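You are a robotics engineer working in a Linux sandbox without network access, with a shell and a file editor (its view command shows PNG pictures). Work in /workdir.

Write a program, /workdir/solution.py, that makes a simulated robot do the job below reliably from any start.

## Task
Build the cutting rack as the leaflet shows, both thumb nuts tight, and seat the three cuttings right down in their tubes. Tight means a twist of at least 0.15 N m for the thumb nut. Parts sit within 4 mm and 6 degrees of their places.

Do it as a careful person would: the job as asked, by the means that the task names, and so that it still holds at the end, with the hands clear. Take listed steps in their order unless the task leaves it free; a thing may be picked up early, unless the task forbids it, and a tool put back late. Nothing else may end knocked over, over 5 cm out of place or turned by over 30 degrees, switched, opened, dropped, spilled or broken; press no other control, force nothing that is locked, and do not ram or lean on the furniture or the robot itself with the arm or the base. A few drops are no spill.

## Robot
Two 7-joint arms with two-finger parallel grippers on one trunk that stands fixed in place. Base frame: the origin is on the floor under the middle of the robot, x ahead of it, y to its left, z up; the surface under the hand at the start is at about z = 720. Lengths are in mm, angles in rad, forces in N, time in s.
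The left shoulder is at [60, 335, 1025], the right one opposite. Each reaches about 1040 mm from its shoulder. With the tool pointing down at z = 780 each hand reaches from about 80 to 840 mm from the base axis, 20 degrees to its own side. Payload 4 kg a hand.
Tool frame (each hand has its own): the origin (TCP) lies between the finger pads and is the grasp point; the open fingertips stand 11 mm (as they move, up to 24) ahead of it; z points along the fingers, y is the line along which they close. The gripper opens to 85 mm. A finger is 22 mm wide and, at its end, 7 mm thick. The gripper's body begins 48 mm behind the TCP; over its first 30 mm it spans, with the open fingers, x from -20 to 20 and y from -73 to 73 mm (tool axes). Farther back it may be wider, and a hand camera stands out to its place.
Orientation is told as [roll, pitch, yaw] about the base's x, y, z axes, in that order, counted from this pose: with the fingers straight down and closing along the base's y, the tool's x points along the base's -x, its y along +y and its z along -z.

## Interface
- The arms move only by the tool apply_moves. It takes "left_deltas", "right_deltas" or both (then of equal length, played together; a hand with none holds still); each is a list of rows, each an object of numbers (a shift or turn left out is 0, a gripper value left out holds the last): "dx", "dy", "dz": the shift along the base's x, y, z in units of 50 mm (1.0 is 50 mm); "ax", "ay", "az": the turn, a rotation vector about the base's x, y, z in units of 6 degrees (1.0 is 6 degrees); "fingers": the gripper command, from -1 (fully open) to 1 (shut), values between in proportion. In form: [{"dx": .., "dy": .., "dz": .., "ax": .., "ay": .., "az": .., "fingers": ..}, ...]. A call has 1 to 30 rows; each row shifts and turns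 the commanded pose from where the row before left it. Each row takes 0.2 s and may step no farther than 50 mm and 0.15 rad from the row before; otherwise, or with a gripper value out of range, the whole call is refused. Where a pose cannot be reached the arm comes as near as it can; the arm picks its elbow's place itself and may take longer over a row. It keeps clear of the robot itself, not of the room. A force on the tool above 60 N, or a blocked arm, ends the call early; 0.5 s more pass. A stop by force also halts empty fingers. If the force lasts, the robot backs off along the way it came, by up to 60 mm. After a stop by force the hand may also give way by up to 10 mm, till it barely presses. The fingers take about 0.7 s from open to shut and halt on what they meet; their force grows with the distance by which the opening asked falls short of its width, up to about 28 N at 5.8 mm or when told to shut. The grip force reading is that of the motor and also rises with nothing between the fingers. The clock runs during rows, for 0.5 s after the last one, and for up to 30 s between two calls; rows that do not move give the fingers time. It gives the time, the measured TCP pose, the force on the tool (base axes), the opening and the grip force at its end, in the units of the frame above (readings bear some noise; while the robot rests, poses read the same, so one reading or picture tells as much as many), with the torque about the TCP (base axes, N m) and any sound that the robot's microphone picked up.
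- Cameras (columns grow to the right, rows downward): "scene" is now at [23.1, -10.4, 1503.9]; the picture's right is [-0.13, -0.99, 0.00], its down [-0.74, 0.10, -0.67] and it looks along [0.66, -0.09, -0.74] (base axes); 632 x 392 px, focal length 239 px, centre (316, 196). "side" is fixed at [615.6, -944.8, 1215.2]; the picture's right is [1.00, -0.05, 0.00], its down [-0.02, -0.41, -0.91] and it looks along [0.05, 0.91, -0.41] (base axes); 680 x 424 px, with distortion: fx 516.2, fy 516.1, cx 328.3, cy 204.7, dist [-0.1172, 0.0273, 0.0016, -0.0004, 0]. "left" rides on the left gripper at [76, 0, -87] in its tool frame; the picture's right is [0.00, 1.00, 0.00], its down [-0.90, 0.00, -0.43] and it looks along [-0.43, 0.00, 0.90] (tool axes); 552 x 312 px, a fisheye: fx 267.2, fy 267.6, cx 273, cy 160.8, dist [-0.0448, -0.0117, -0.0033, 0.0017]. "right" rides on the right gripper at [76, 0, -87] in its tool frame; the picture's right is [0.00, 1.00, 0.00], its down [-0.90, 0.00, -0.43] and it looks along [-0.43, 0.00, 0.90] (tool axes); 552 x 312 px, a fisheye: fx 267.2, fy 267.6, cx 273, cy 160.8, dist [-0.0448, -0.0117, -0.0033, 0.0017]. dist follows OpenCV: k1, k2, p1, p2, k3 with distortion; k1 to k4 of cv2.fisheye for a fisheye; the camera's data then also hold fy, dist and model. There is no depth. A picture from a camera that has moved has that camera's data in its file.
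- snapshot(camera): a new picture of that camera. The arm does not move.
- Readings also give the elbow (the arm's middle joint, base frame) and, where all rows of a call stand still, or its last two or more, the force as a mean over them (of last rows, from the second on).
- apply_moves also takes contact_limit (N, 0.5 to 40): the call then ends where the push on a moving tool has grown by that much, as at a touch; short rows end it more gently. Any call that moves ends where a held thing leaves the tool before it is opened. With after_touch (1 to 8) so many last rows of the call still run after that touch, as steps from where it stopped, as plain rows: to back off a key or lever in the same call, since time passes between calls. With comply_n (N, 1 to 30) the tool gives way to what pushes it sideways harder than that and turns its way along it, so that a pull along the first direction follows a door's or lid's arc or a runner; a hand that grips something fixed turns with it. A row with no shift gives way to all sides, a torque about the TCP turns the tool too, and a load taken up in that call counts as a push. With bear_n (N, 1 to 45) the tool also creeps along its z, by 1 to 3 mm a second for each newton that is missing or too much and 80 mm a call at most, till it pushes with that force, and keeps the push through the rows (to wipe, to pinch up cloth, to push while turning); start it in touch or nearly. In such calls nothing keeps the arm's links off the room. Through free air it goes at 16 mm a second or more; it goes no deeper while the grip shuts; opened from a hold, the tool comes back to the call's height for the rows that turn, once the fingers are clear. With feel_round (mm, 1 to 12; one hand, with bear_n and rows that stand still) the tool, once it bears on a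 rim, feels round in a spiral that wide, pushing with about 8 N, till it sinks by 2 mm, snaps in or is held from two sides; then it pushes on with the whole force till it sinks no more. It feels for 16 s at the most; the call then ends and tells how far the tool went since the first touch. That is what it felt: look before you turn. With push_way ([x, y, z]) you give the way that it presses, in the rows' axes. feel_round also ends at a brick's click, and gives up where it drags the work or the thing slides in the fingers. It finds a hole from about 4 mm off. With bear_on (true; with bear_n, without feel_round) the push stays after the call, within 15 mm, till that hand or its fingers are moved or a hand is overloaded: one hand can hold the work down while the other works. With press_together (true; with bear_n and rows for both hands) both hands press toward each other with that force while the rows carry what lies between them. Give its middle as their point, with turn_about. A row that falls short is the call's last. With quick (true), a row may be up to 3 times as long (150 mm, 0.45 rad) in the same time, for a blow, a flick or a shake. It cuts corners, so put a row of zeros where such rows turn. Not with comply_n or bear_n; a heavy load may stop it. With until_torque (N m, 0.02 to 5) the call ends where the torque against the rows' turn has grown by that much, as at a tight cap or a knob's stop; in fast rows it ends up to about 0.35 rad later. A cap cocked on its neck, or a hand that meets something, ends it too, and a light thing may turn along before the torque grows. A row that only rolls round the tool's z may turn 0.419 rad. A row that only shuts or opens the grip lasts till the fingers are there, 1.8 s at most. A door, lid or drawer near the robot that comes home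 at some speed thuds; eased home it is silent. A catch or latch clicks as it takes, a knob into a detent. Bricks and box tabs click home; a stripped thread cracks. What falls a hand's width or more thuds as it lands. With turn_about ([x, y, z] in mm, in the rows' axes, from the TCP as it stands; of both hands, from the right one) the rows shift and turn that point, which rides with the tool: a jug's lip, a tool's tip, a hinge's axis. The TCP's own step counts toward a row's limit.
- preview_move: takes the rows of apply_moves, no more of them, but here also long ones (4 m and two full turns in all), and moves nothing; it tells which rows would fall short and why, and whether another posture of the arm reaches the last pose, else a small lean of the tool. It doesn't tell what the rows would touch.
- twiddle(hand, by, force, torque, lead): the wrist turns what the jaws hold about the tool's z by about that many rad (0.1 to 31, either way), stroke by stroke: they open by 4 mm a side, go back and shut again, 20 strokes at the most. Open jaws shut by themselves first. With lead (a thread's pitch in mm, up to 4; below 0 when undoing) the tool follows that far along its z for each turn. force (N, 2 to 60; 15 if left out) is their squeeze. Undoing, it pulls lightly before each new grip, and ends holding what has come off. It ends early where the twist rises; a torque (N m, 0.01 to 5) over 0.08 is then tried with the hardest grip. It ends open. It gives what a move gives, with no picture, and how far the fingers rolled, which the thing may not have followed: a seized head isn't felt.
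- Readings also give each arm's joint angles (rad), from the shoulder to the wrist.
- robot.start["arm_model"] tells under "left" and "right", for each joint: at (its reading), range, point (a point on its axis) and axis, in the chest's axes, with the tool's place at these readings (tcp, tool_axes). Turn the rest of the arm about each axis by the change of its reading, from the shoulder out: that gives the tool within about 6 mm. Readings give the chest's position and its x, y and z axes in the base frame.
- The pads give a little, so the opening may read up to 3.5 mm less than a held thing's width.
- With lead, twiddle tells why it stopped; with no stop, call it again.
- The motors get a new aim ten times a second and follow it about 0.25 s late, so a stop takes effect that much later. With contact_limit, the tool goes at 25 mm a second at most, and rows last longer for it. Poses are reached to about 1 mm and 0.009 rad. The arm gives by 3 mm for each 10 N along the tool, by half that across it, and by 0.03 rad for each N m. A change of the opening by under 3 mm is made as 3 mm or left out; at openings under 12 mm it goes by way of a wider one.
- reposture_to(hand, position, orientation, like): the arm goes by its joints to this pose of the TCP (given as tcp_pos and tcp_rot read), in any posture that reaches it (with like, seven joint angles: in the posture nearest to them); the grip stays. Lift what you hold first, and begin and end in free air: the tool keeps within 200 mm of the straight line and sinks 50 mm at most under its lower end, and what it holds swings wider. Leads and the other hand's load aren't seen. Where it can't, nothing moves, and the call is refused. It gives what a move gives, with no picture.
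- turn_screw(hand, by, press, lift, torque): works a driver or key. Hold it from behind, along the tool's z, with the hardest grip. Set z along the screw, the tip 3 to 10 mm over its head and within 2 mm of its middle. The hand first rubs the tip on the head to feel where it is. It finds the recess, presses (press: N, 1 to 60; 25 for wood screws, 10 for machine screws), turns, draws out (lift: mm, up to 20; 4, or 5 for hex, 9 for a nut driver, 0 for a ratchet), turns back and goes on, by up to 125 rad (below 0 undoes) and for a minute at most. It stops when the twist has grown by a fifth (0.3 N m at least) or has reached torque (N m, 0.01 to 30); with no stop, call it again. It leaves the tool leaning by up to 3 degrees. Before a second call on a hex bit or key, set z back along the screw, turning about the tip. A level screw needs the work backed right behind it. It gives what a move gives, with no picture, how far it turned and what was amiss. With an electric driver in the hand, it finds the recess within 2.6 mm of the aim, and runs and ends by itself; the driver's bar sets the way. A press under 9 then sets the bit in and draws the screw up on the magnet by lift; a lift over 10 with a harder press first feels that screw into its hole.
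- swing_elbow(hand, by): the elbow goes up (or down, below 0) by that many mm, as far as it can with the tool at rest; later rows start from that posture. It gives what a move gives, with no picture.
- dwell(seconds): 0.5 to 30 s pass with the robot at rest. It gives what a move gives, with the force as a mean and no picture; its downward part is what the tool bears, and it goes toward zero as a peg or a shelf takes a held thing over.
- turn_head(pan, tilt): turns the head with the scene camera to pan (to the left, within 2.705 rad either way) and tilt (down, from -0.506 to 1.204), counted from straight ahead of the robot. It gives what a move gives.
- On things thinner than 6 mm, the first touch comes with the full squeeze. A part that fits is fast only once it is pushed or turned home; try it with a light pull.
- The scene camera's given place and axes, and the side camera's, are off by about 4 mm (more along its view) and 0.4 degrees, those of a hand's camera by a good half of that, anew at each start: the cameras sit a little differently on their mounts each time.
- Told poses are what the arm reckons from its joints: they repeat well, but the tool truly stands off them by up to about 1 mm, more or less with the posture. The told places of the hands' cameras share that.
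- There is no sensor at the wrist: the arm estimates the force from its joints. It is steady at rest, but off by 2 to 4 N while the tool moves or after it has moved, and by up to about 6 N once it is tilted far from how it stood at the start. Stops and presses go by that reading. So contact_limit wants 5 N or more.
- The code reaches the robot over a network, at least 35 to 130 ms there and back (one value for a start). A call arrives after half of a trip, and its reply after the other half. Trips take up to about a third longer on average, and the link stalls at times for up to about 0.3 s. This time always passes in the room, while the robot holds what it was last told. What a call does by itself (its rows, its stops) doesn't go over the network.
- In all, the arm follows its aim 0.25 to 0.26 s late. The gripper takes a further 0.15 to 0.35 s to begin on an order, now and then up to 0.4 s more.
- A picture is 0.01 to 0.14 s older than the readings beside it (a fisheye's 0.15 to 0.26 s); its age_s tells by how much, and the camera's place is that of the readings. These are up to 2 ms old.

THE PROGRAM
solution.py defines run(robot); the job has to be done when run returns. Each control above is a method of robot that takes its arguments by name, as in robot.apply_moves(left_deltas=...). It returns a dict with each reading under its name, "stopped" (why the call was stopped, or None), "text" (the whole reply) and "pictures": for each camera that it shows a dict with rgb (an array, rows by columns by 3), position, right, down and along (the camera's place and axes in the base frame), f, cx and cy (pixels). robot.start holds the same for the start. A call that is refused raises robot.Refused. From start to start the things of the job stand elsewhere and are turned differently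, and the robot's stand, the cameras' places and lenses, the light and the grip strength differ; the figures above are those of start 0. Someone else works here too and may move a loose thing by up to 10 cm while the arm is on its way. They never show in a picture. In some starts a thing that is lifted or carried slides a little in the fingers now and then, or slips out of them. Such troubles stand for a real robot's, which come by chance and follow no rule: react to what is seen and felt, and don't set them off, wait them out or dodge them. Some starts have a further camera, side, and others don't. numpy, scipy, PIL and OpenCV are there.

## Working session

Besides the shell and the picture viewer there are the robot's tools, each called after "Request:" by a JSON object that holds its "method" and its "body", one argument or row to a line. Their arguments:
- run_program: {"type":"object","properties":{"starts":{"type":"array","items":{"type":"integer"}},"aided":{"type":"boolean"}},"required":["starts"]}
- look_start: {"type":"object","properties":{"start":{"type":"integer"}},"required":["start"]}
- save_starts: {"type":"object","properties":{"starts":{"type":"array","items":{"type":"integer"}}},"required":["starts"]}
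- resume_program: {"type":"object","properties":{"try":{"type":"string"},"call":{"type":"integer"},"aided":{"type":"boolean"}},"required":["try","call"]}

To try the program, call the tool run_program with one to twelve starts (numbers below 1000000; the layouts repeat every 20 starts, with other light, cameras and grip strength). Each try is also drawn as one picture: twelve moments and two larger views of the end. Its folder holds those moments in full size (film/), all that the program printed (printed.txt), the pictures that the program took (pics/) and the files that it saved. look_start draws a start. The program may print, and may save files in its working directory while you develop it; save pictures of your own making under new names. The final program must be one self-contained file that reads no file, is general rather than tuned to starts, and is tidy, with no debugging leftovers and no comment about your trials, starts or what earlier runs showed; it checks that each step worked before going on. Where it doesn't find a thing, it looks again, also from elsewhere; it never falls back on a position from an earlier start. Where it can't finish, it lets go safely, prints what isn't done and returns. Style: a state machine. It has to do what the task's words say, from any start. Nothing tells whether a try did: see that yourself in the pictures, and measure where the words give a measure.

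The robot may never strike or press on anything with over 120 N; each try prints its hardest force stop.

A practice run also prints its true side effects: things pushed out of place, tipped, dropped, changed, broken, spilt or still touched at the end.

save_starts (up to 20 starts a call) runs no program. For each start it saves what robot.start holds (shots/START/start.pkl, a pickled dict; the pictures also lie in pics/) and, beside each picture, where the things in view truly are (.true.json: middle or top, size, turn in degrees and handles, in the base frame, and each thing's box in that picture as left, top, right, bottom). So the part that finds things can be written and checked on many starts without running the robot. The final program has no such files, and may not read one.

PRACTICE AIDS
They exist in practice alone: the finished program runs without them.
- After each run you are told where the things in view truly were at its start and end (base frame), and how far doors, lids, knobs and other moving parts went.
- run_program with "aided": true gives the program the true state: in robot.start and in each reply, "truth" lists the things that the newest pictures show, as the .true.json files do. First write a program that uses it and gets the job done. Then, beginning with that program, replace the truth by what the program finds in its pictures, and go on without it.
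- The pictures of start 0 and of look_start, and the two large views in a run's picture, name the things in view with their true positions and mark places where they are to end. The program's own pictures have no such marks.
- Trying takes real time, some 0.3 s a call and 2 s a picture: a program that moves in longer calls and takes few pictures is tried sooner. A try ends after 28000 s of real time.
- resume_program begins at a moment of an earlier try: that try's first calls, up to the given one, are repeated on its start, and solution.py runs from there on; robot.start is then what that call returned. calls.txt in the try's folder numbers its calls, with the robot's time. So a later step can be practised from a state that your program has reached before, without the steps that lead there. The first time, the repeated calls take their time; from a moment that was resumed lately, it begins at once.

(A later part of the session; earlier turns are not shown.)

```bash
cd /workdir && cat src/f_scene.py src/g_job.py
```

```text
# --------------------------------------------------------------------- scene

FIXED = np.array([2, 2, 1.2, 0.003, 0.003, 0.005])  # how far the rack may be off its known pose
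LEAST_SCORE = 0.3
LEAST_SUPPLY_SCORE = 0.35
LEAST_PROMISE = 0.12  # from here on a find is worth a closer look


class Part:
    def __init__(self, kind):
        self.kind = kind
        self.pose = None  # None while its whereabouts are unknown
        self.home = None  # its pose as supplied
        self.last_seen = WORK_AREA.mean(0)
        self.strayed = False
        self.mouth_evidence = 0.0  # for a tube: how much speaks for its pose rather than the one end for end
        self.dragged = np.zeros(3)  # the last shift that it was given with the fingertips
        self.false_leads = []  # places where a closer look did not find it

    def lose(self, pose):
        self.pose, self.last_seen = None, apply(pose, self.kind.model.centre)
        self.strayed, self.mouth_evidence = True, 0.0

    def promise(self, find):
        """A find's score, with more trust in what is near where the part was lost and has not misled before."""
        score, centre = find[0], apply(find[1], self.kind.model.centre)
        doubts = sum(norm(centre - place) < 20 for place in self.false_leads)
        return score * 0.7 ** doubts * np.exp(-norm((centre - self.last_seen)[:2]) / 600)


class Scene:
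    """What is known to be on the table."""

    def __init__(self):
        self.base = None
        self.fixtures = []
        self.parts = [Part(kind) for kind, count in SUPPLY.items() for _ in range(count)]

    def missing(self):
        return [part for part in self.parts if part.pose is None]

    def obstacles(self, without=None):
        parts = [(part.kind.model, part.pose) for part in self.parts if part.pose is not None and part is not without]
        return [*self.fixtures, *parts, (KEEP_OUT, np.eye(4))]

    def board_points(self, margin=0.0):
        model, pose = self.fixtures[0]
        points = WORK_AREA + BOARD_THICKNESS * Z
        return points[model.distance(apply(inverse(pose), points) * [1, 1, 0] - Z) < margin]

    def resting_places(self):
        """Points on the table round the board, on the board, on the base and on the rail."""
        places = [self.board_points(35) - BOARD_THICKNESS * Z]
        for model, pose in self.fixtures[:2] + [item for item in self.obstacles() if item[0] is RAIL.model]:
            top = WORK_AREA * [1, 1, 0] + apply(pose, model.corners)[:, 2].max() * Z
            places.append(top[model.distance(apply(inverse(pose), top - 2 * Z)) < 0])
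        places = np.concatenate(places)
        covered = [model.distance(apply(inverse(pose), places + 4 * Z)) < 0 for model, pose in self.fixtures[:2]]
        return places[~np.any(covered, 0)]

    def free_spots(self, part):
        """Places on the board with room round them, near the robot and the rack, best first."""
        points = self.board_points(-0.5)[::7]
        room = np.min([model.distance(apply(inverse(pose), points + 5 * Z)) for model, pose in self.obstacles(part)[1:]], 0)
        room = np.minimum(room, points[:, 0] - points[:, 0].min() + 10)
        merit = np.minimum(room, 70) - 0.15 * np.maximum(points[:, 0] - 660, 0) - 0.03 * np.abs(points[:, 1])
        spots = []
        for _ in range(3):
            spots.append(points[merit.argmax()])
            merit[norm(points - spots[-1]) < 70] = -np.inf
        return spots

    def classify(self, views):
        for view in views:
            view.classify((self.board_points(-0.5) if self.fixtures else WORK_AREA)[::3], self.obstacles()[1:])

    def find_rack(self, views, rack):
        """The pose of the base under the rack as far as it is built, level on the board; or None."""
        self.classify(views)
        found = search(rack, views, [shift(z=BASE.stand)], WORK_AREA + BOARD_THICKNESS * Z)
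        if found and found[0][0] > 0.45:
            return placed(turn(nearest_angle(2 * heading(found[0][1]), 0) / 2 * Z), found[0][1][:3, 3])
        return None

    def find_base(self, views):
        self.base = self.find_rack(views, BASE)
        if self.base is not None:
            self.fixtures = [(BASE.holder, self.base @ shift(z=-BASE.stand)), (BASE.model, self.base)]

    def follow_rack(self, views, rack):
        """If the rack is no longer where it was, takes the board to have been moved with all that is on it."""
        in_place = locate(rack.model, self.base, views, FIXED)[1] > 0.55
        found = None if in_place else self.find_rack(views, rack)
        if found is not None:
            change = found @ inverse(self.base)
            self.base, self.fixtures = found, [(model, change @ pose) for model, pose in self.fixtures]
            for part in self.parts:
                part.pose, part.home = (pose if pose is None else change @ pose for pose in (part.pose, part.home))
                part.last_seen = apply(change, part.last_seen)

    def find_supplied(self, views):
        """Looks for the missing parts as they are supplied, standing on the board or in holders."""
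        self.classify(views)
        for kind in SUPPLY:
            wanted = [part for part in self.missing() if part.kind is kind]
            finds = search(kind, views, [shift(z=kind.stand)], self.board_points(), self.obstacles()) if wanted else []
            if kind.holder:
                finds = [self.refit_with_holder(kind, views, *find) for find in finds[:6]]
            for score, pose in sorted(finds, key=lambda find: -find[0]):
                if wanted and score > LEAST_SUPPLY_SCORE and self.has_room(kind, pose):
                    part = wanted.pop()
                    part.pose = part.home = pose
                    if kind.holder:
                        self.fixtures.append((kind.holder, pose @ shift(z=-kind.stand)))

    def refit_with_holder(self, kind, views, score, pose):
        """A find's score and pose, taking the edges of the holder under it into account."""
        both = Model.joined([(kind.model, np.eye(4)), (kind.holder, shift(z=-kind.stand))])
        facing = self.base if kind.round else turn(heading(pose) * Z)
        pose, support = locate(both, placed(facing, pose[:3, 3]), views, (4, 4, 1, 0.005, 0.005, 0.03), self.obstacles())
        return np.sqrt(score * support), pose

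    def find_fallen(self, kind, views, around, within, guesses):
        """The poses in which a part may lie near a place, as (score, pose), best first."""
        self.classify(views)
        places = self.resting_places()
        places = places[norm((places - around)[:, :2]) < within]
        finds = search(kind, views, kind.rests + kind.props, places, self.obstacles(), guesses, leaning=True)
        board = terrain(self.fixtures[:1])
        return [(score, shift(z=max(0, -height_above(board, apply(pose, kind.skin)))) @ pose)
                for score, pose in finds if self.has_room(kind, pose)]

    def has_room(self, kind, pose):
        """Whether a pose keeps off the known parts, but for what goes through their holes."""
        return all((part.kind.model.distance(apply(inverse(part.pose) @ pose, kind.inside)) < 0).mean()
                   < (0.05 if part.kind is kind else 0.5) for part in self.parts if part.pose is not None)


# ------------------------------------------------------------------- the job

# Viewpoints: the TCP's place from the base or from a part, and the tool's forward lean.
SURVEYS = ([(-130, y, 210, 0.6) for y in (-250, 0, 250)],
           [(-40, y, 190, 0.5) for y in (-330, -110, 110, 300)],
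           [(-190, y, 150, 0.7) for y in (-330, -110, 110, 300)])
CLOSE_VIEWPOINTS = [(-30, -90, 65, 0.6), (-100, 0, 50, 1.1), (-30, 90, 65, 0.6)]
LEAFLET_VIEWPOINTS = [(130, -40, 170, 1.35), (170, -90, 160, 1.3), (60, 0, 170, 1.5), (150, 90, 170, 1.35)]
RACK_VIEWPOINTS = [(-110, y, 200, 0.6) for y in (-70, 70)]
INSPECTION_VIEWPOINTS = [(-105, -45, 140, 1.3), (-90, 45, 160, 1.15)]

# How far a guessed pose may be off, usually and at worst: three shifts and three turns.
NEARBY = np.array([[3, 3, 1.5, 0.04, 0.04, 0.05], [9, 9, 1.5, 0.04, 0.04, 0.15]])
SEATED = np.array([[1.5, 1.5, 2, 0.03, 0.03, 0.03], [4.5, 4.5, 6, 0.09, 0.09, 0.09]])
IN_HAND = np.array([[2.5, 0.5, 2, 0.02, 0.09, 0.015], [5.5, 0.7, 5.5, 0.025, 0.35, 0.025]])
IN_MORTISE = np.array([0.5, 0.5, 0.1, 0.005, 0.003, 0.01])

GLEAM_IN_HAND = 0.1  # a tube's mouth between the fingers shows more, its closed end less
MOST_LEAN = 0.04  # of the finished rack
TRIES_PER_STEP = 12


def misfit(kind, pose, goal):
    """How far a part is from a goal pose: sideways, upward and in angle."""
    offset = apply(pose, kind.model.centre) - apply(goal, kind.model.centre)
    twist = 0 if kind.round else nearest_angle(2 * heading(inverse(goal) @ pose), 0) / 2
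    return norm(offset[:2]), offset[2], np.hypot(norm(swing(pose[:3, 2], goal[:3, 2])), twist)


def sits_at(kind, pose, goal):
    return pose is not None and (np.abs(misfit(kind, pose, goal)) < kind.tolerance).all()


def deep_in(kind, pose, goal):
    """Whether a part is so far into its seat that drawing it out could lift the rack."""
    sideways, upward, _ = misfit(kind, pose, goal)
    return sideways < 10 and upward < kind.entry - 22


def tool_for(kind, held, tool, goal):
    """The tool pose nearest to the given one that brings the held part to a goal."""
    pose = tool @ held
    pose = turn(swing(pose[:3, 2], goal[:3, 2])) @ pose
    if not kind.round:
        pose = pose @ turn(-nearest_angle(2 * heading(inverse(goal) @ pose), 0) / 2 * Z)
    return placed(pose, goal[:3, 3]) @ inverse(held)


class Job:
    """The state machine. Each state is a method that returns the next state."""

    def __init__(self, robot):
        self.hands = [Hand(robot, "right"), Hand(robot, "left")]
        self.hand = None  # the hand at work; the other one is parked
        self.scene = Scene()
        self.steps = []
        self.seated = {}  # step: its part
        self.tight = set()
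        self.inspected = False
        self.turned = Counter()  # step: how far its nut has been spun
        self.setbacks = Counter()
        self.searches = 0  # for the part that is lost
        self.step = self.part = self.plan = None
        self.held = None  # the carried part's pose in the tool frame
        self.goal = None  # where the carried part is to go

    def run(self):
        state = self.get_ready
        while state:
            try:
                state = state()
            except Setback as setback:
                state = self.recover(state, setback)
        self.report()

    # ---- moving

    def use(self, hand):
        if self.hand not in (None, hand):
            self.go_to(PARKED)
        self.hand = hand

    def sagged(self):
        """The held part's pose in the tool frame, and the poses to which it may have slid down between the pads."""
        down = unit(self.hand.pose[2, :3] * [-1, 0, -1])
        return [shift(*way * down) @ self.held for way in np.arange(0, self.part.kind.sag + 1, 10)]

    def load(self):
        """Points of the carried part in the tool frame, and what is in the way of it and of the hand."""
        if self.held is None:
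            return np.zeros((0, 3)), self.scene.obstacles()
        return np.concatenate([self.part.kind.model.cloud(held) for held in self.sagged()]), self.scene.obstacles(self.part)

    def route_to(self, goal):
        return route(self.hand, goal, *self.load())

    def go_to(self, station):
        hand = self.hand
        if not hand.is_at(station):
            if not hand.is_at(station_for(hand.pose)):
                hand.move(self.route_to(hand.pose_at(station_for(hand.pose))), exact=False)
            hand.reposture(station)

    def can_reach(self, *goals):
        """Whether the hand gets through some poses, if need be after a fresh start from a station."""
        hand, station = self.hand, station_for(goals[0])
        bent_wrongly = hand.joints[5] > 0 if station is LEVEL else hand.joints[5] < -1.2 and goals[0][2, 2] < -0.8
        if (self.held is not None or not bent_wrongly) and hand.reaches(*goals):
            return True
        self.go_to(station)
        return hand.reaches(*goals)

    def travel(self, goal, exact=True):
        self.can_reach(goal)
        self.hand.move(self.route_to(goal), exact=exact)

    def back_off(self):
        self.hand.move([self.hand.within_reach(self.hand.pose @ shift(z=-STANDOFF))], 15)

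    def let_go(self, width):
        hand, play = self.hand, self.part.kind.release
        if self.held is not None:
            self.part.pose, self.held = hand.pose @ self.held, None
        hand.set_fingers(min(width + play, roomy_opening(hand.pose, width, self.scene.obstacles(self.part))))
        self.back_off()

    def reach_in(self, tool):
        """Brings the open fingers from the standoff to a tool pose, stopping at any touch."""
        self.hand.move([self.hand.within_reach(tool @ shift(z=10 - STANDOFF))])
        for _ in range(2):
            self.hand.creep(tool)
            if norm((self.hand.pose - tool)[:3, 3]) < 2.5:
                return
        self.back_off()
        raise Setback("something is in the way of the fingers")

    def press_on(self, part, force, drag=None):
        """Sets the shut fingertips down on top of a part, if there is room, and may drag it some way."""
        hand, tool = plan_touch(self.hands, part.kind, part.pose, self.scene.obstacles(part))
        if tool is not None:
            self.use(hand)
            hand.set_fingers(0)
            self.travel(shift(z=30) @ tool)
            hand.creep(shift(z=-6) @ tool, force=force)
            if drag is not None:
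                hand.wipe(drag)
            hand.move([shift(z=40) @ hand.pose], 15)

    # ---- seeing

    def look_from(self, viewpoint, anchor=None):
        """A view from beside an anchor, or the base, with the hand on that side unless a part is being carried."""
        if anchor is None:
            base = self.scene.base if self.scene.base is not None else shift(*WORK_AREA.mean(0) + [-30, 0, 30])
            position = anchor = apply(base, viewpoint[:3])
        else:
            position = anchor + viewpoint[:3]
        if self.held is None:
            self.use(self.hands[int(anchor[1] > 60)])
            self.hand.set_fingers(FULL_OPENING)
        tool = tool_pose(position, -viewpoint[3] * Y, np.pi)
        lift, = least_lifts(self.hand, [tool], *self.load())
        self.travel(shift(z=lift) @ tool, exact=False)
        return self.hand.look()

    def look_over(self, viewpoints):
        return [self.look_from(point) for point in viewpoints[::-1 if self.hand is self.hands[1] else 1]]

    def sight_part(self, part, guesses, views, spreads, **options):
        """Locates a part near one of some guessed poses, or farther off if it fits clearly better there; else None."""
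        kind, blockers, fits = part.kind, self.scene.obstacles(part), []
        for guess in guesses:
            for spread, bonus in zip(spreads, (0.08, 0)):
< truncated lines 314-382 >
...raise Setback("the rack's base is not in sight")
        return self.read_leaflet

    def read_leaflet(self):
        for viewpoint in LEAFLET_VIEWPOINTS:
            colours = colours_on_leaflet(self.look_from(viewpoint))
            if colours:
                self.steps = assembly_steps(colours)
                return self.choose
        raise Setback("the leaflet can't be read")

    def choose(self):
        """Takes up the first open step, with a lost part for it or else the nearest one."""
        self.step = next(iter(self.open_steps()), None)
        self.part = self.seated.get(self.step)
        if self.step is None:
            return self.inspect
        if self.part:
            return self.fasten
        spare = [part for part in self.scene.parts if part.kind is self.step.kind and part not in self.seated.values()]
        self.part = min(spare, key=lambda part: 0 if part.pose is None else norm((part.pose - self.seat())[:3, 3]))
        return self.seek if self.part.pose is None else self.plan_move

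    def seek(self):
        """Looks over the table for a lost part, from other places after each failure."""
        part = self.part
        views = self.look_over(SURVEYS[self.searches % len(SURVEYS)])
        self.searches += 1
        self.scene.follow_rack(views, rack_after(self.seated))
        seats = [self.seat_of(step, self.scene.base) for step in self.open_steps() if step.kind is part.kind]
        guesses = seats + [part.home] * (part.home is not None)
        finds = self.scene.find_fallen(part.kind, views, part.last_seen, np.inf, guesses)
        if max(map(part.promise, finds), default=0) < LEAST_PROMISE:
            raise Setback("the part is not in sight")
        part.pose = max(finds, key=part.promise)[1]
        return self.study

    def study(self):
        """Makes out from close by how a part lies."""
        part, lead = self.part, self.part.pose
        centre = apply(lead, part.kind.model.centre)
        views = [self.look_from(point, centre) for point in CLOSE_VIEWPOINTS]
        part.pose = None
        finds = self.scene.find_fallen(part.kind, views, centre, part.kind.model.radius / 2 + 20, [lead])
        if not finds or finds[0][0] < LEAST_SCORE:
            part.false_leads.append(centre)
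            raise Setback("a closer look does not show the part")
        part.pose, part.false_leads = self.right_way_round(part, finds[0][1], views), []
        return self.verify if sits_at(part.kind, part.pose, self.seat()) else self.plan_move

    def plan_move(self):
        """Plans to take the part to its seat or, failing that, to lay it down in a handier pose."""
        part, kind, obstacles = self.part, self.part.kind, self.scene.obstacles(self.part)
        for _ in range(8):
            self.plan = plan = (
                plan_transfer(self.hands, kind, kind.holds, part.pose, self.seat(), obstacles)
                or plan_laying(self.hands, kind, part.pose, self.scene.free_spots(part), self.seat(), obstacles))
            if not plan:
                break
            self.use(plan.hand)
            if station_for(plan.pick) is LEVEL:
                self.go_to(LEVEL)
            if self.can_reach(plan.pick, plan.place):
                return self.approach
            plan.hand.ruled_out.append(plan.place if plan.hand.reaches(plan.pick) else plan.pick)
        return self.nudge

    def nudge(self):
        """Drags a part that can't be taken hold of toward the open."""
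        part, spot = self.part, self.scene.free_spots(self.part)[0]
        part.dragged = way_into_open(part.kind, part.pose, spot, part.dragged, self.scene.obstacles(part))
        self.press_on(part, 7, part.dragged)
        part.lose(part.pose)
        raise Setback("there is no room to take hold of the part")

    def approach(self):
        """Stops short of the part and looks whether it is still where it was seen."""
        part, plan = self.part, self.plan
        self.hand.set_fingers(roomy_opening(plan.pick, plan.grasp.width, self.scene.obstacles(part)))
        self.travel(plan.pick @ shift(z=-STANDOFF))
        part.pose = self.sight_part(part, [plan.start], [self.hand.look()], np.minimum(NEARBY, part.kind.leeway))
        if part.pose is None:
            part.lose(plan.start)
            raise Setback("the part is not where it was seen")
        sideways, upward, angle = misfit(part.kind, part.pose, plan.start)
        if np.hypot(sideways, upward) > 5 or angle > 0.12:
            raise Setback("the part lies a little differently")
        return self.pick

    def pick(self):
        hand, part, plan = self.hand, self.part, self.plan
        grip = apply(inverse(plan.start) @ plan.pick, 15 * Z)
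        before, after = apply(plan.start, grip), apply(part.pose, grip)
        self.reach_in(shift(*after - before) @ turn(rotation_between(plan.start, part.pose) * Z, before) @ plan.pick)
        hand.set_fingers(0)
        slack = min(4, part.kind.slack + self.setbacks[self.step] / 3)
        if not hand.holding or not -4 < hand.opening - plan.grasp.width < slack:
            width = hand.opening
            hand.ruled_out.append(plan.pick)
            self.let_go(plan.grasp.width)
            if part.strayed or width < 2:
                part.lose(plan.start)
            raise Setback(f"the fingers shut at {width} mm")
        self.held, self.goal, self.searches = inverse(plan.pick) @ plan.start, plan.goal, 0
        obstacles = self.scene.obstacles(part)
        if is_roofed(part.kind, part.pose, obstacles):
            way = way_into_open(part.kind, part.pose, self.scene.free_spots(part)[0], np.zeros(3), obstacles)
            hand.creep(shift(z=5) @ hand.pose, shift(*way + 5 * Z) @ hand.pose)
        if not sits_at(part.kind, plan.goal, self.seat()):
            return self.lay_down
        return self.insert if deep_in(part.kind, part.pose, plan.goal) else self.align

    def align(self):
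        """Sees the held part and the rack in one picture and brings the part over its seat."""
        hand, kind = self.hand, self.part.kind
        tool = tool_for(kind, self.held, self.plan.place, self.goal)
        aside = kind.aside + 10 * (self.setbacks[self.step] % 3)
        for sag in (kind.sag, 0, 0):
            self.travel(shift(-aside, 0, kind.entry + sag + 22) @ tool)
            view = hand.look()
            pose = self.sight_held(view)
            base = None if pose is None else self.sight_base([view], [(kind.model, pose)])
            if base is None:
                raise Setback("the part and the rack can't both be made out")
            self.held, self.goal = inverse(hand.pose) @ pose, self.seat_of(self.step, base)
            if kind in (RAIL, NUT):
                self.goal = shift(*self.stud_offset(base, view, [(kind.model, pose)])) @ self.goal
            before, tool = tool, tool_for(kind, self.held, tool, self.goal)
            if np.isinf(hand.strain(tool)) or room_at(tool, hand.opening, PLAYS[-1], self.scene.obstacles(self.part)) < -1:
                return self.put_back
            if not sag and norm(rotation_between(before, tool)) < 0.04:
                break
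        hand.move([shift(z=kind.entry + height) @ tool for height in (22, 12)], 20)
        return self.insert

    def reorient(self):
        """Looks for the rack from higher up, with the part in hand."""
        self.scene.follow_rack(self.look_over(RACK_VIEWPOINTS), rack_after(self.seated))
        self.goal = self.seat()
        return self.align

    def insert(self):
        """Lowers the part by touch and lets go only once it is down, or too far in to be drawn out."""
        hand, kind = self.hand, self.part.kind
        tool = tool_for(kind, self.held, hand.pose, self.goal)
        over = shift(z=min(kind.entry, (hand.pose - tool)[2, 3]) + 3) @ tool
        hand.creep(over, shift(z=-3) @ tool, force=kind.push)
        if (hand.pose - tool)[2, 3] > kind.snag:
            hand.feel_down()
            if kind.tolerance[1] < (hand.pose - tool)[2, 3] < kind.entry / 2:
                hand.creep(shift(z=-3) @ tool, force=kind.push)
        pose = self.sight_held(hand.look())
        if pose is not None:
            self.held = inverse(hand.pose) @ pose
        pose = hand.pose @ self.held
        if not sits_at(kind, pose, self.goal) and not deep_in(kind, pose, self.goal):
            hand.move([shift(z=kind.entry + 12 - (hand.pose - tool)[2, 3]) @ hand.pose], 10)
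            raise Setback("the part does not go in")
        self.let_go(max(hand.opening, self.plan.grasp.width))
        return self.verify

    def verify(self):
        part, view = self.part, self.hand.look()
        base = self.sight_base([view], [(part.kind.model, part.pose)])
        seat = self.seat() if base is None else self.seat_of(self.step, base)
        part.pose = self.sight_seated(part, [seat, part.pose], [view])
        if not sits_at(part.kind, part.pose, seat):
            if part.pose is None or not deep_in(part.kind, part.pose, seat):
                part.lose(seat)
            raise Setback("the part does not sit in its place")
        self.seated[self.step] = part
        if part.kind is not NUT:
            part.pose = self.seat()
        for hand in self.hands:
            hand.ruled_out.clear()
        return self.choose

    def fasten(self):
        """Spins the nut down the length of its thread, then tightens it."""
        nut = self.part
        home = shift(*apply(nut.pose, 10 * Z)[:2], apply(self.scene.base, self.step.seat)[2])
        hand, tool = plan_turning(self.hands, apply(home, 10 * Z))
        self.use(hand)
        hand.set_fingers(40)
        self.travel(tool @ shift(z=-STANDOFF))
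        if not sits_at(NUT, self.sight_seated(nut, [nut.pose], [hand.look()]), nut.pose):
            del self.seated[self.step]
            nut.lose(nut.pose)
            raise Setback("the nut is not on its stud")
        self.reach_in(tool)
        for _ in range(5):
            reply = hand.call("twiddle", hand=hand.name, by=8, force=15, torque=1.6 * TIGHT, lead=THREAD_PITCH)
            self.turned[self.step] += reply["fingers rolled"]
            hand.move([tool], 5)
            if reply["stopped"]:
                break
        twist, nut.pose = hand.tighten(tool), home
        hand.set_fingers(45)
        self.back_off()
        if twist < TIGHT:
            raise Setback(f"the nut has only stood up to {twist:.2f} N m")
        if self.turned[self.step] < 0.6 * 2 * np.pi * NUT_TRAVEL / THREAD_PITCH:
            raise Setback("the nut jams before it is down")
        print(f"{self.step.name}: stands up to {twist:.2f} N m")
        self.tight.add(self.step)
        return self.choose

    def lay_down(self):
        """Sets the held part down by touch, outside the rack."""
        self.travel(shift(z=self.part.kind.stand + 25) @ self.plan.place)
        self.hand.creep(shift(z=-8) @ self.plan.place)
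        if (self.hand.pose - self.plan.place)[2, 3] > 4:
            self.hand.creep(shift(z=-8) @ self.plan.place)
        self.let_go(self.hand.opening)
        self.part.strayed = True
        return self.choose

    def put_back(self):
        """Finds a place for a part that can't be fitted as it is held: its holder, or a free spot."""
        hand, part, obstacles = self.hand, self.part, self.scene.obstacles(self.part)
        self.setbacks[self.step] += 1
        spots, grasp = self.scene.free_spots(part), Grasp(inverse(self.held), hand.opening, 0)
        for goal in [part.home] * (part.home is not None) + list(layings(part.kind, spots, obstacles)):
            tools, strains = stances(hand, part.kind, goal, [grasp], obstacles)
            _, tool = best_stance(tools[0], strains[0], grasp.width, obstacles)
            if tool is not None:
                break
        else:
            tool = placed(self.plan.pick, spots[0])
            tool = shift(z=spots[0][2] - apply(tool @ self.held, part.kind.skin)[:, 2].min()) @ tool
        self.plan = self.plan._replace(place=tool)
        return self.lay_down

    def inspect(self):
        """Looks at the finished rack from the front; a cutting that has risen or tipped is seated anew."""
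        views = [self.look_from(point) for point in INSPECTION_VIEWPOINTS]
        base = self.sight_base(views)
        if base is None:
            self.scene.follow_rack(self.look_over(RACK_VIEWPOINTS), rack_after(self.seated))
            raise Setback("the rack is not in sight")
        for step, part in list(self.seated.items()):
            seat = self.seat_of(step, base)
            pose = self.sight_seated(part, [seat], views)
            if step.kind is RAIL and pose is not None and tilt_of(pose) > MOST_LEAN:
                return self.straighten
            if step.kind in CUTTINGS.values() and not sits_at(step.kind, pose, seat):
                self.step = step
                part.lose(seat)
                del self.seated[step]
                raise Setback("the part no longer sits in its place")
        self.inspected = True
        return self.retire

    def straighten(self):
        """Presses the uprights of a leaning rack back into their mortises."""
        for step, part in self.seated.items():
            if step.kind is NUT:
                self.press_on(part, UPRIGHT.push)
        raise Setback("the rack was leaning")

    def retire(self):
        if self.held is not None and self.hand.holding:
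            self.put_back()()
        if self.hand:
            self.go_to(PARKED)
        return None

    # ---- when a check fails

    def recover(self, state, setback):
        print(f"{self.step.name if self.step else state.__name__}: {setback}")
        self.setbacks[self.step] += 1
        if self.held is not None and not self.hand.holding:
            self.part.lose(self.hand.pose @ self.held)
            self.held = None
        if self.step not in self.seated:
            self.tight.discard(self.step)
        if state == self.retire:
            return None
        if self.setbacks[self.step] >= TRIES_PER_STEP:
            return self.retire
        if self.held is not None:
            remedies = (self.put_back, self.align, self.reorient, self.align)
            return self.put_back if state == self.lay_down else remedies[self.setbacks[self.step] % 4]
        return self.choose if self.steps else self.survey

    def open_steps(self):
        return [step for step in self.steps if step not in (self.tight if step.kind is NUT else self.seated)]

    def report(self):
        if not self.steps:
            print("Not done: the whole job.")
        elif self.open_steps():
            print("Not done:", ", ".join(step.name for step in self.open_steps()) + ".")
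        elif not self.inspected:
            print("Not done: all the parts were fitted, but the rack does not stand as it should.")
        else:
            print("The rack is built, both nuts are tight and the cuttings are seated.")


def run(robot):
    Job(robot).run()
```

```bash
cd /workdir && sed -n 165,250p src/g_job.py
```

```text
        self.travel(shift(z=lift) @ tool, exact=False)
        return self.hand.look()

    def look_over(self, viewpoints):
        return [self.look_from(point) for point in viewpoints[::-1 if self.hand is self.hands[1] else 1]]

    def sight_part(self, part, guesses, views, spreads, **options):
        """Locates a part near one of some guessed poses, or farther off if it fits clearly better there; else None."""
        kind, blockers, fits = part.kind, self.scene.obstacles(part), []
        for guess in guesses:
            for spread, bonus in zip(spreads, (0.08, 0)):
                pose, support = locate(kind.model, guess, views, spread, blockers, kind.gains, **options)
                fits.append((support + bonus, pose if support > kind.least_support else None))
        return self.right_way_round(part, max(fits, key=lambda fit: fit[0])[1], views)

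    def right_way_round(self, part, pose, views):
        """The pose, turned end for end if it is that of a fallen tube whose mouth is at the other end."""
        if pose is None or part.kind is not TUBE or not part.strayed:
            return pose
        for view in views:
            here, there = (mouth_gleam(way, view, self.scene.obstacles(part)) for way in (pose, pose @ END_FOR_END))
            part.mouth_evidence += here - there if self.held is None else 10 * (here - GLEAM_IN_HAND)
        if part.mouth_evidence >= 0:
            return pose
        part.mouth_evidence *= -1
        return pose @ END_FOR_END

    def sight_held(self, view):
        tool, spreads = self.hand.pose, [np.minimum(IN_HAND[0], self.part.kind.leeway_held), IN_HAND[1]]
        guesses = [tool @ held for held in self.sagged()]
        return self.sight_part(self.part, guesses, [view], spreads, axes=tool, pivot=apply(tool, 15 * Z))

    def sight_seated(self, part, guesses, views):
        return self.sight_part(part, guesses, views, np.minimum(SEATED, part.kind.leeway))

    def sight_base(self, views, blockers=()):
        """The base's pose as the views show it, going by all the wooden parts of the rack; else None."""
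        wood = [step for step in self.seated if step.kind in (UPRIGHT, RAIL)]
        blockers = [*blockers, *((step.kind.model, part.pose) for step, part in self.seated.items() if step not in wood)]
        pose, support = locate(rack_after(wood).model, self.scene.base, views, FIXED, blockers, pivot=self.scene.base[:3, 3])
        return pose if support > BASE.least_support else None

    def stud_offset(self, base, view, blockers):
        """How far the studs that the step's part goes over stand off their places, on average."""
        offsets = []
        for step, part in self.seated.items():
            if step.kind is UPRIGHT and abs(step.seat[1] - self.step.seat[1]) < 100:
                seat = self.seat_of(step, base)
                others = [item for item in self.scene.obstacles(part) if item[1] is not self.part.pose]
                pose, _ = locate(UPRIGHT.model, seat, [view], IN_MORTISE, others + blockers, pivot=seat[:3, 3])
                offsets.append(apply(pose, 77 * Z) - apply(seat, 77 * Z))
        return np.mean(offsets, 0) * [1, 1, 0]

    def seat(self):
        return self.seat_of(self.step, self.scene.base)

    def seat_of(self, step, base):
        """Where a step's part goes; a nut that is not yet tight stands higher."""
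        return base @ shift(*step.seat) @ shift(z=NUT_TRAVEL * (step.kind is NUT and step not in self.tight))

    # ---- states

    def get_ready(self):
        for hand in self.hands:
            hand.look()
            hand.reposture(PARKED)
        return self.survey

    def survey(self):
        """Looks for the base and the parts, from other places while something is missing."""
        for viewpoints in SURVEYS:
            views = self.look_over(viewpoints)
            if self.scene.base is None:
                self.scene.find_base(views)
            if self.scene.base is not None:
                self.scene.find_supplied(views)
            if not self.scene.missing():
                break
        if self.scene.base is None:
            raise Setback("the rack's base is not in sight")
        return self.read_leaflet

    def read_leaflet(self):
        for viewpoint in LEAFLET_VIEWPOINTS:
            colours = colours_on_leaflet(self.look_from(viewpoint))
            if colours:
```

```bash
cd /workdir && cat src/d_hands.py src/e_planning.py
```

```text
# --------------------------------------------------------------------- hands

WRIST = 309.5  # from the TCP back to the middle of the wrist
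UPPER_ARM, FOREARM = 420.0, 315.0
STANDOFF = 45.0  # how far back along the tool the hand stops to look
LEAST_REACH, REACH = 300.0, 728.0  # from the shoulder to the middle of the wrist
LOW_ELBOW = 960.0  # below this height the arm may meet the furniture round the table
KEEP_OUT = Model(bulk=[box(330, 300, 0, 910, x=965, y=645), box(600, 200, 0, 850, x=650, y=-780)])  # to both sides of it

# Where the left hand waits, the right one's pose being mirrored: place, forward lean, yaw and joint angles.
Station = namedtuple("Station", "place lean yaw joints")
PARKED = Station((450, 390, 1000), 0.0, 2.6, (-0.7, 0.5, -0.9, 1.6, 0.4, 1.3, 0.0))
LEVEL = Station((700, 230, 1000), 1.5, np.pi, (0.3, 0.8, 0.0, 2.2, 0.0, -1.45, 0.0))  # the wrist bent upward


class Setback(Exception):
    """A check has failed."""


def tool_pose(position, lean, yaw):
    """The tool pointing down, turned about the vertical, then leaned by a rotation vector."""
    return shift(*position) @ turn(lean) @ turn(yaw * Z) @ DOWN


def yaw_of(tool):
    return np.arctan2(-tool[..., 1, 0] - tool[..., 0, 1], tool[..., 1, 1] - tool[..., 0, 0])


def station_for(tool):
    return LEVEL if tool[2, 2] > -0.3 else PARKED


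def rows_through(poses, stride, spin=0.145):
    """The rows of apply_moves that lead from the first pose through the others."""
    rows = []
    for start, end in zip(poses, poses[1:]):
        step, rotation = (end - start)[:3, 3], rotation_between(start, end)
        count = int(max(norm(step) / stride, norm(rotation) / spin)) + 1
        values = np.r_[step / 50, rotation / np.radians(6)] / count
        rows += [dict(zip(("dx", "dy", "dz", "ax", "ay", "az"), map(float, values))) for _ in range(count)]
    return rows


class Hand:
    """One arm with its gripper and its camera."""

    def __init__(self, robot, name):
        self.robot, self.name = robot, name
        self.side = 1 if name == "left" else -1
        self.middle_yaw = 2.6 * self.side  # here the last joint is in the middle of its range
        self.shoulder = np.array([60, 330 * self.side, 0]) + robot.start["chest position"]
        self.ruled_out = []  # poses that the arm has failed to reach, or to grip in
        self.take_readings(robot.start)
        self.told_mount = inverse(self.pose) @ camera_pose(robot.start["pictures"][name])
        self.mount, self.mount_support = self.told_mount, 0.0

    def take_readings(self, reply):
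        self.pose = shift(*reply[self.name + "_tcp_pos"])
        self.pose[:3, :3] = Rotation.from_euler("xyz", reply[self.name + "_tcp_rot"]).as_matrix() @ DOWN[:3, :3]
        self.opening = reply[self.name + "_gripper_width"]
        self.holding = self.opening > 1.5 and reply[self.name + "_grip_force"] > 12
        self.joints = np.array(reply[self.name + "_joint angles"])
        self.force = norm(reply[self.name + "_contact_force"])
        self.torque = np.array(reply[self.name + "_torque"])
        self.elbow_height = reply[self.name + "_elbow"][2]

    def call(self, control, **arguments):
        try:
            reply = getattr(self.robot, control)(**arguments)
        except self.robot.Refused as refusal:
            raise Setback(f"the robot refused {control}: {refusal}")
        self.take_readings(reply)
        return reply

    def play(self, rows, **options):
        """Plays rows; tells why they were stopped, if they were."""
        was_holding = self.holding
        stopped = self.call("apply_moves", **{self.name + "_deltas": rows}, **options)["stopped"]
        if was_holding and not self.holding and "fingers" not in rows[0]:
            raise Setback("the part slipped out of the fingers")
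        return stopped

    def follow(self, poses, stride, batch=30, **options):
        """Plays the rows through some poses; between batches it raises a low elbow, or stops if that goes on sinking."""
        rows, before = rows_through([self.pose, *poses], stride) + [{}], self.elbow_height
        for first in range(0, len(rows), batch):
            if first and self.elbow_height < LOW_ELBOW:
                self.call("swing_elbow", hand=self.name, by=LOW_ELBOW + 40 - self.elbow_height)
                if self.elbow_height < min(before - 10, LOW_ELBOW + 20):
                    return "the elbow sinks too low"
            before = self.elbow_height
            stopped = self.play(rows[first:first + batch], **options)
            if stopped:
                return stopped
        return None

    def move(self, poses, stride=40.0, exact=True):
        """Moves through free air, with a second go at the last pose if the first one misses it."""
        low = min(apply(pose, -WRIST * Z)[2] for pose in poses) < LOW_ELBOW
        for path in (poses, poses[-1:]):
            stopped = self.follow(path, stride, batch=5 if low else 30)
            miss, skew = norm((self.pose - poses[-1])[:3, 3]), norm(rotation_between(self.pose, poses[-1]))
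            if not stopped and (miss < 6 and skew < 0.05 or not exact):
                return
            if stopped or miss > 25 or skew > 0.2 or self.force > 12:
                break
        self.ruled_out.append(poses[-1])
        raise Setback(stopped or "the arm fell short")

    def creep(self, *poses, force=7.0):
        """Moves slowly through the poses until the tool meets that force."""
        self.follow(poses, 3.0, contact_limit=force)

    def feel_down(self):
        """Presses down lightly and circles until the held part sinks in."""
        self.play([{}, {}], bear_n=8, feel_round=3, push_way=[0, 0, -1])

    def wipe(self, way):
        """Drags the fingertips along under a light push."""
        self.play(rows_through([self.pose, shift(*way) @ self.pose], 4.0), bear_n=7)

    def tighten(self, tool):
        """Makes slow clockwise strokes with the hardest grip; tells the greatest twist that they met.

        The twist is what letting go takes off the wrist. The strokes differ in length, as the pads hold better
        on some of a nut's facets, and end once two of them were clearly tight or all of them loose.
        """
        opening, twists = self.opening, [0.0]
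        for stroke in range(30):
            self.set_fingers(0)
            end = self.pose @ turn((0.5 + 0.15 * stroke % 0.4) * Z)
            self.play(rows_through([self.pose, end], 5.0, spin=0.04))
            strained = self.torque
            self.set_fingers(opening)
            twists = sorted(twists + [(self.torque - strained) @ tool[:3, 2]])
            self.move([tool], 5)
            if twists[-2] > 1.4 * TIGHT or stroke > 6 and twists[-2] < 0.6 * TIGHT:
                break
        return twists[-1]

    def set_fingers(self, opening):
        if abs(opening - self.opening) > 2:
            self.play([{"fingers": float(np.clip(1 - 2 * opening / FULL_OPENING, -1, 1))}])

    def pose_at(self, station):
        return tool_pose(np.multiply(station.place, [1, self.side, 1]), -station.lean * Y, station.yaw * self.side)

    def is_at(self, station):
        return norm((self.pose - self.pose_at(station))[:3, 3]) < 5

    def reposture(self, station):
        """Goes by the joints to a station, which also undoes any drift of the arm's posture."""
        pose = self.pose_at(station)
        angles = Rotation.from_matrix((pose @ DOWN)[:3, :3]).as_euler("xyz")
        self.call("reposture_to", hand=self.name, position=pose[:3, 3].tolist(),
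                  orientation=angles.tolist(), like=list(station.joints))

    def look(self):
        picture = self.robot.snapshot(camera=self.name)["pictures"][self.name]
        if self.mount_support < 0.8 and self.opening > FULL_OPENING - 2:
            mount, support = true_mount(picture, self.told_mount, self.opening)
            if support > max(self.mount_support, 0.5):
                self.mount, self.mount_support = mount, support
        return View(picture, self.pose @ self.mount, [(finger_shade(round(self.opening)), self.pose)])

    def glide(self, goals, stride=25.0):
        """Poses from here through the goals, turning the way that keeps the last joint in its range."""
        nears = [self.middle_yaw - self.side * self.joints[6]] + [self.middle_yaw] * len(goals)
        stops = [np.r_[pose[:3, 3], swing(-Z, pose[:3, 2]), nearest_angle(yaw_of(pose), near)]
                 for pose, near in zip([self.pose, *goals], nears)]
        poses = []
        for start, end in zip(stops, stops[1:]):
            change = end - start
            count = int(max(norm(change[:3]), 175 * (norm(change[3:6]) + abs(change[6]))) / stride) + 1
            poses += [tool_pose(values[:3], values[3:6], values[6]) for values in np.linspace(start, end, count + 1)]
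        return poses

    def within_reach(self, pose):
        """The pose, moved level to or from the shoulder if it is too far or too near for the arm."""
        arm = pose[:3, 3] - WRIST * pose[:3, 2] - self.shoulder
        limits = np.sqrt(np.maximum(np.square([LEAST_REACH - 10, REACH + 2]) - arm[2] ** 2, 0))
        return shift(*(np.clip(norm(arm[:2]), *limits) - norm(arm[:2])) * unit(arm[:2])) @ pose

    def reaches(self, *goals):
        """Asks the robot whether the arm gets through these poses."""
        rows = rows_through([self.within_reach(pose) for pose in self.glide(goals, stride=100)], 200, spin=1)
        return "every row is in reach" in self.robot.preview_move(**{self.name + "_deltas": rows})["text"]

    def forearm_to(self, wrist):
        """The forearm's direction with the wrist at a place and the elbow as high as it goes."""
        stretch, line = norm(wrist - self.shoulder)[..., None], unit(wrist - self.shoulder)
        along = np.clip((stretch ** 2 + FOREARM ** 2 - UPPER_ARM ** 2) / (2 * stretch * FOREARM), -1, 1)
        return along * line - np.sqrt(1 - along ** 2) * unit(Z - line[..., 2:] * line)

    def strain(self, tools):
        """How awkward each tool pose is for the arm and its camera; infinite where it is out of the question."""
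        position, forward = tools[..., :3, 3], tools[..., :3, 2]
        wrist = position - WRIST * forward
        stretch, straight = norm(wrist - self.shoulder), (self.forearm_to(wrist - STANDOFF * forward) * forward).sum(-1)
        outward = unit((position - self.shoulder) * [1, 1, 0])
        ahead, aside = (forward * outward).sum(-1), np.cross(outward, forward)[..., 2]
        twist = np.abs(nearest_angle(yaw_of(tools) - self.middle_yaw, 0))
        sight = tools[..., 2, :3] @ unit(15 * Z - self.told_mount[:3, 3])
        cost = (np.abs(stretch - np.clip(stretch, 330, 690)) / 100 + np.maximum(-self.side * position[..., 1] - 200, 0) / 300
                + 3 * np.minimum(ahead, 0) ** 2 + aside ** 2 + 0.05 * twist ** 2 + (1 + sight))
        possible = ((LEAST_REACH < stretch) & (stretch < REACH) & (straight > -0.42) & (twist < 2.7)
                    & (ahead > -0.6) & (forward[..., 2] < 0.3) & (KEEP_OUT.distance(wrist) > 47))
        for pose in self.ruled_out:
            possible &= (norm(position - pose[:3, 3]) > 60) | ((tools[..., :3, :3] * pose[:3, :3]).sum((-1, -2)) < 2.94)
        return np.where(possible, cost, np.inf)


# ------------------------------------------------------------------ planning

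TRAVEL_MARGIN = 12

Plan = namedtuple("Plan", "cost hand grasp start goal pick place")


def clearances(points, obstacles):
    """How near each point comes to the table or to one of the (model, pose) pairs, up to 20 mm."""
    least = np.minimum(points[..., 2] - TABLE_HEIGHT, 20.0)
    for model, pose in obstacles:
        local = apply(inverse(pose), points)
        close = ((local > model.low - 20) & (local < model.high + 20)).all(-1)
        if close.any():
            least[close] = np.minimum(least[close], model.distance(local[close]))
    return least


def room_at(tool, width, play, obstacles):
    """The hand's clearance while it comes to a part open and rises with it shut."""
    opened = apply(tool, hand_cloud(round(min(width + play, FULL_OPENING))))
    shut = apply(tool, hand_cloud(round(width)))
    swept = [opened - back * tool[:3, 2] for back in (0, STANDOFF / 2, STANDOFF)] + [shut + up * Z for up in (1, 20, 45)]
    return clearances(np.concatenate(swept), obstacles).min()


def roomy_opening(tool, width, obstacles):
    """The widest opening that keeps the fingers as clear as they can be."""
    rooms = [room_at(tool, width, play, obstacles) for play in PLAYS]
    return min(FULL_OPENING, width + next(play for play, room in zip(PLAYS, rooms) if room >= min(5, rooms[-1])))


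def stances(hand, kind, pose, holds, obstacles):
    """Tool poses for each grasp and each like turn of a part, and their strains; infinite where plainly blocked."""
    alike = np.array([pose @ turn(2 * np.pi * k / kind.turns * Z) for k in range(kind.turns)])
    tools = alike @ np.array([grasp.pose for grasp in holds])[:, None]
    strain = np.maximum(hand.strain(tools), hand.strain(shift(z=kind.entry + 5) @ tools))
    lowest = (tools[..., 2, :3] @ HAND_BODY.corners.T).min(-1) + tools[..., 2, 3]
    strain[lowest < TABLE_HEIGHT + BOARD_THICKNESS] = np.inf
    openings = [grasp.width + PLAYS[-1] for grasp in holds]
    tips = np.array([rectangle(8, opening / 2 + 6, z=fingertip(opening)) for opening in openings])
    possible = np.isfinite(strain)
    blocked = clearances(apply_each(tools, tips[:, None])[possible], obstacles).min(-1) < 0.5
    strain[possible] += np.where(blocked, np.inf, 0)
    return tools, strain


def best_stance(tools, strains, width, obstacles):
    """The least costly of some tool poses that has room, as (cost, pose)."""
    best = np.inf, None
    for k in np.argsort(strains):
        if strains[k] >= best[0]:
            break
        room = room_at(tools[k], width, PLAYS[-1], obstacles)
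        cost = strains[k] + 0.3 * max(3 - room, 0)
        if room > 0.5 and cost < best[0]:
            best = cost, tools[k]
    return best


def plan_transfer(hands, kind, holds, start, goal, obstacles):
    """The best hand and grasp to take a part from one pose to another, or None."""
    options = []
    for hand in hands:
        ends = [stances(hand, kind, pose, holds, obstacles) for pose in (start, goal)]
        for k, grasp in enumerate(holds):
            bound = grasp.cost + sum(strains[k].min() for _, strains in ends)
            options.append((bound, hand, grasp, [(tools[k], strains[k]) for tools, strains in ends]))
    best = Plan(np.inf, *[None] * 6)
    for bound, hand, grasp, ends in sorted(options, key=lambda option: option[0]):
        if bound >= best.cost:
            break
        pick_cost, pick = best_stance(*ends[0], grasp.width, obstacles)
        if pick is not None:
            place_cost, place = best_stance(*ends[1], grasp.width, obstacles)
            if grasp.cost + pick_cost + place_cost < best.cost:
                best = Plan(grasp.cost + pick_cost + place_cost, hand, grasp, start, goal, pick, place)
    return best if best.hand else None


def layings(kind, spots, obstacles):
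    """Poses in which a part lies clear on one of some spots, those with its top toward the robot first."""
    for spot, angle, rest in product(spots, (0, 0.8, -0.8, 1.6, -1.6, np.pi), kind.rests):
        facing = turn((np.pi + angle - np.arctan2(rest[1, 2], rest[0, 2])) * Z) @ rest
        pose = shift(*spot - apply(facing, kind.model.centre) * [1, 1, 0]) @ facing
        if clearances(apply(pose, kind.skin), obstacles[1:]).min() > 10:
            yield pose


def plan_laying(hands, kind, start, spots, seat, obstacles):
    """A transfer that lays a part on a free spot, from where it can go to its seat, or None."""
    for goal in layings(kind, spots, obstacles):
        plan = plan_transfer(hands, kind, kind.holds + kind.rescues, start, goal, obstacles)
        if plan and plan_transfer(hands, kind, kind.holds, goal, seat, obstacles):
            return plan
    return None


def plan_touch(hands, kind, pose, obstacles):
    """A hand and a pose for its shut fingertips on top of a part; the pose is None where there is no room."""
    skin, belly = apply(pose, kind.skin), apply(pose, kind.belly)
    top = [*belly[:2], skin[norm((skin - belly)[:, :2]) < 15, 2].max()]
    tools = np.array([tool_pose(top, lean, yaw) @ shift(z=-fingertip(0))
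                      for lean in lattice((0.6, 0.6, 0), (0.2, 0.2, 1)) for yaw in np.arange(8) * np.pi / 4])
    options = [(*best_stance(tools, hand.strain(tools) + 1 + tools[:, 2, 2], 0, obstacles), hand) for hand in hands]
    _, tool, hand = min(options, key=lambda option: option[0])
    return hand, tool


def is_roofed(kind, pose, obstacles):
    """Whether a part lies partly under the rail."""
    rails = [item for item in obstacles if item[0] is RAIL.model and item[1][2, 3] > pose[2, 3] + 20]
    lifted = apply(pose, kind.skin) + np.arange(20, 90, 5)[:, None, None] * Z
    return tilt_of(pose) > 0.5 and clearances(lifted, rails).min() < 2


def way_into_open(kind, pose, spot, last_way, obstacles):
    """A shift that takes a part away from its neighbours and toward a free spot, but not back where it came from."""
    skin, centre = apply(pose, kind.skin), apply(pose, kind.model.centre)

    def merit(way):
        room = sum(np.sort(clearances(skin + step, obstacles[1:]))[:20].mean() for step in (0.3 * way, way))
        return room + 0.03 * way @ unit(spot - centre) - 5 * is_roofed(kind, shift(*way) @ pose, obstacles)

    return max((way for way in circle(35, sides=16) if way @ last_way > -1), key=merit)


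def plan_turning(hands, point):
    """A hand and its pose for turning a nut at a point, leaning just enough to keep the elbow bent."""
    for lean, hand in product(np.arange(0, 0.3, 0.005), hands):
        outward = unit((point - hand.shoulder) * [1, 1, 0])
        tool = tool_pose(point, lean * np.cross(outward, Z), np.pi) @ shift(z=-18.5)
        if np.isfinite(hand.strain(shift(*8 * outward) @ tool)):
            return hand, tool
    raise Setback("the nut is out of reach")


def least_lifts(hand, poses, load, obstacles):
    """How far each tool pose has to be raised for the hand and its load, points in its frame, to clear everything."""
    cloud = np.r_[hand_cloud(round(hand.opening)), load]
    heights = ndimage.maximum_filter(terrain(obstacles), 2 * TRAVEL_MARGIN + 1) + TRAVEL_MARGIN
    lifts = np.zeros(len(poses))
    for _ in range(3):
        raised = np.array([hand.within_reach(shift(z=lift) @ pose) for pose, lift in zip(poses, lifts)])
        lifts += np.maximum(-height_above(heights, apply_each(raised, cloud)), 0)
    return lifts


def route(hand, goal, load, obstacles):
    """Poses from the hand to the goal that rise over whatever is in the way."""
    poses = hand.glide([goal])
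    lifts = ndimage.maximum_filter1d(least_lifts(hand, poses, load, obstacles), 3)
    lifts = np.minimum(np.maximum.accumulate(lifts), np.maximum.accumulate(lifts[::-1])[::-1])
    return [hand.within_reach(shift(z=lift) @ pose) for pose, lift in zip(poses + [goal], [*lifts, 0])]
```

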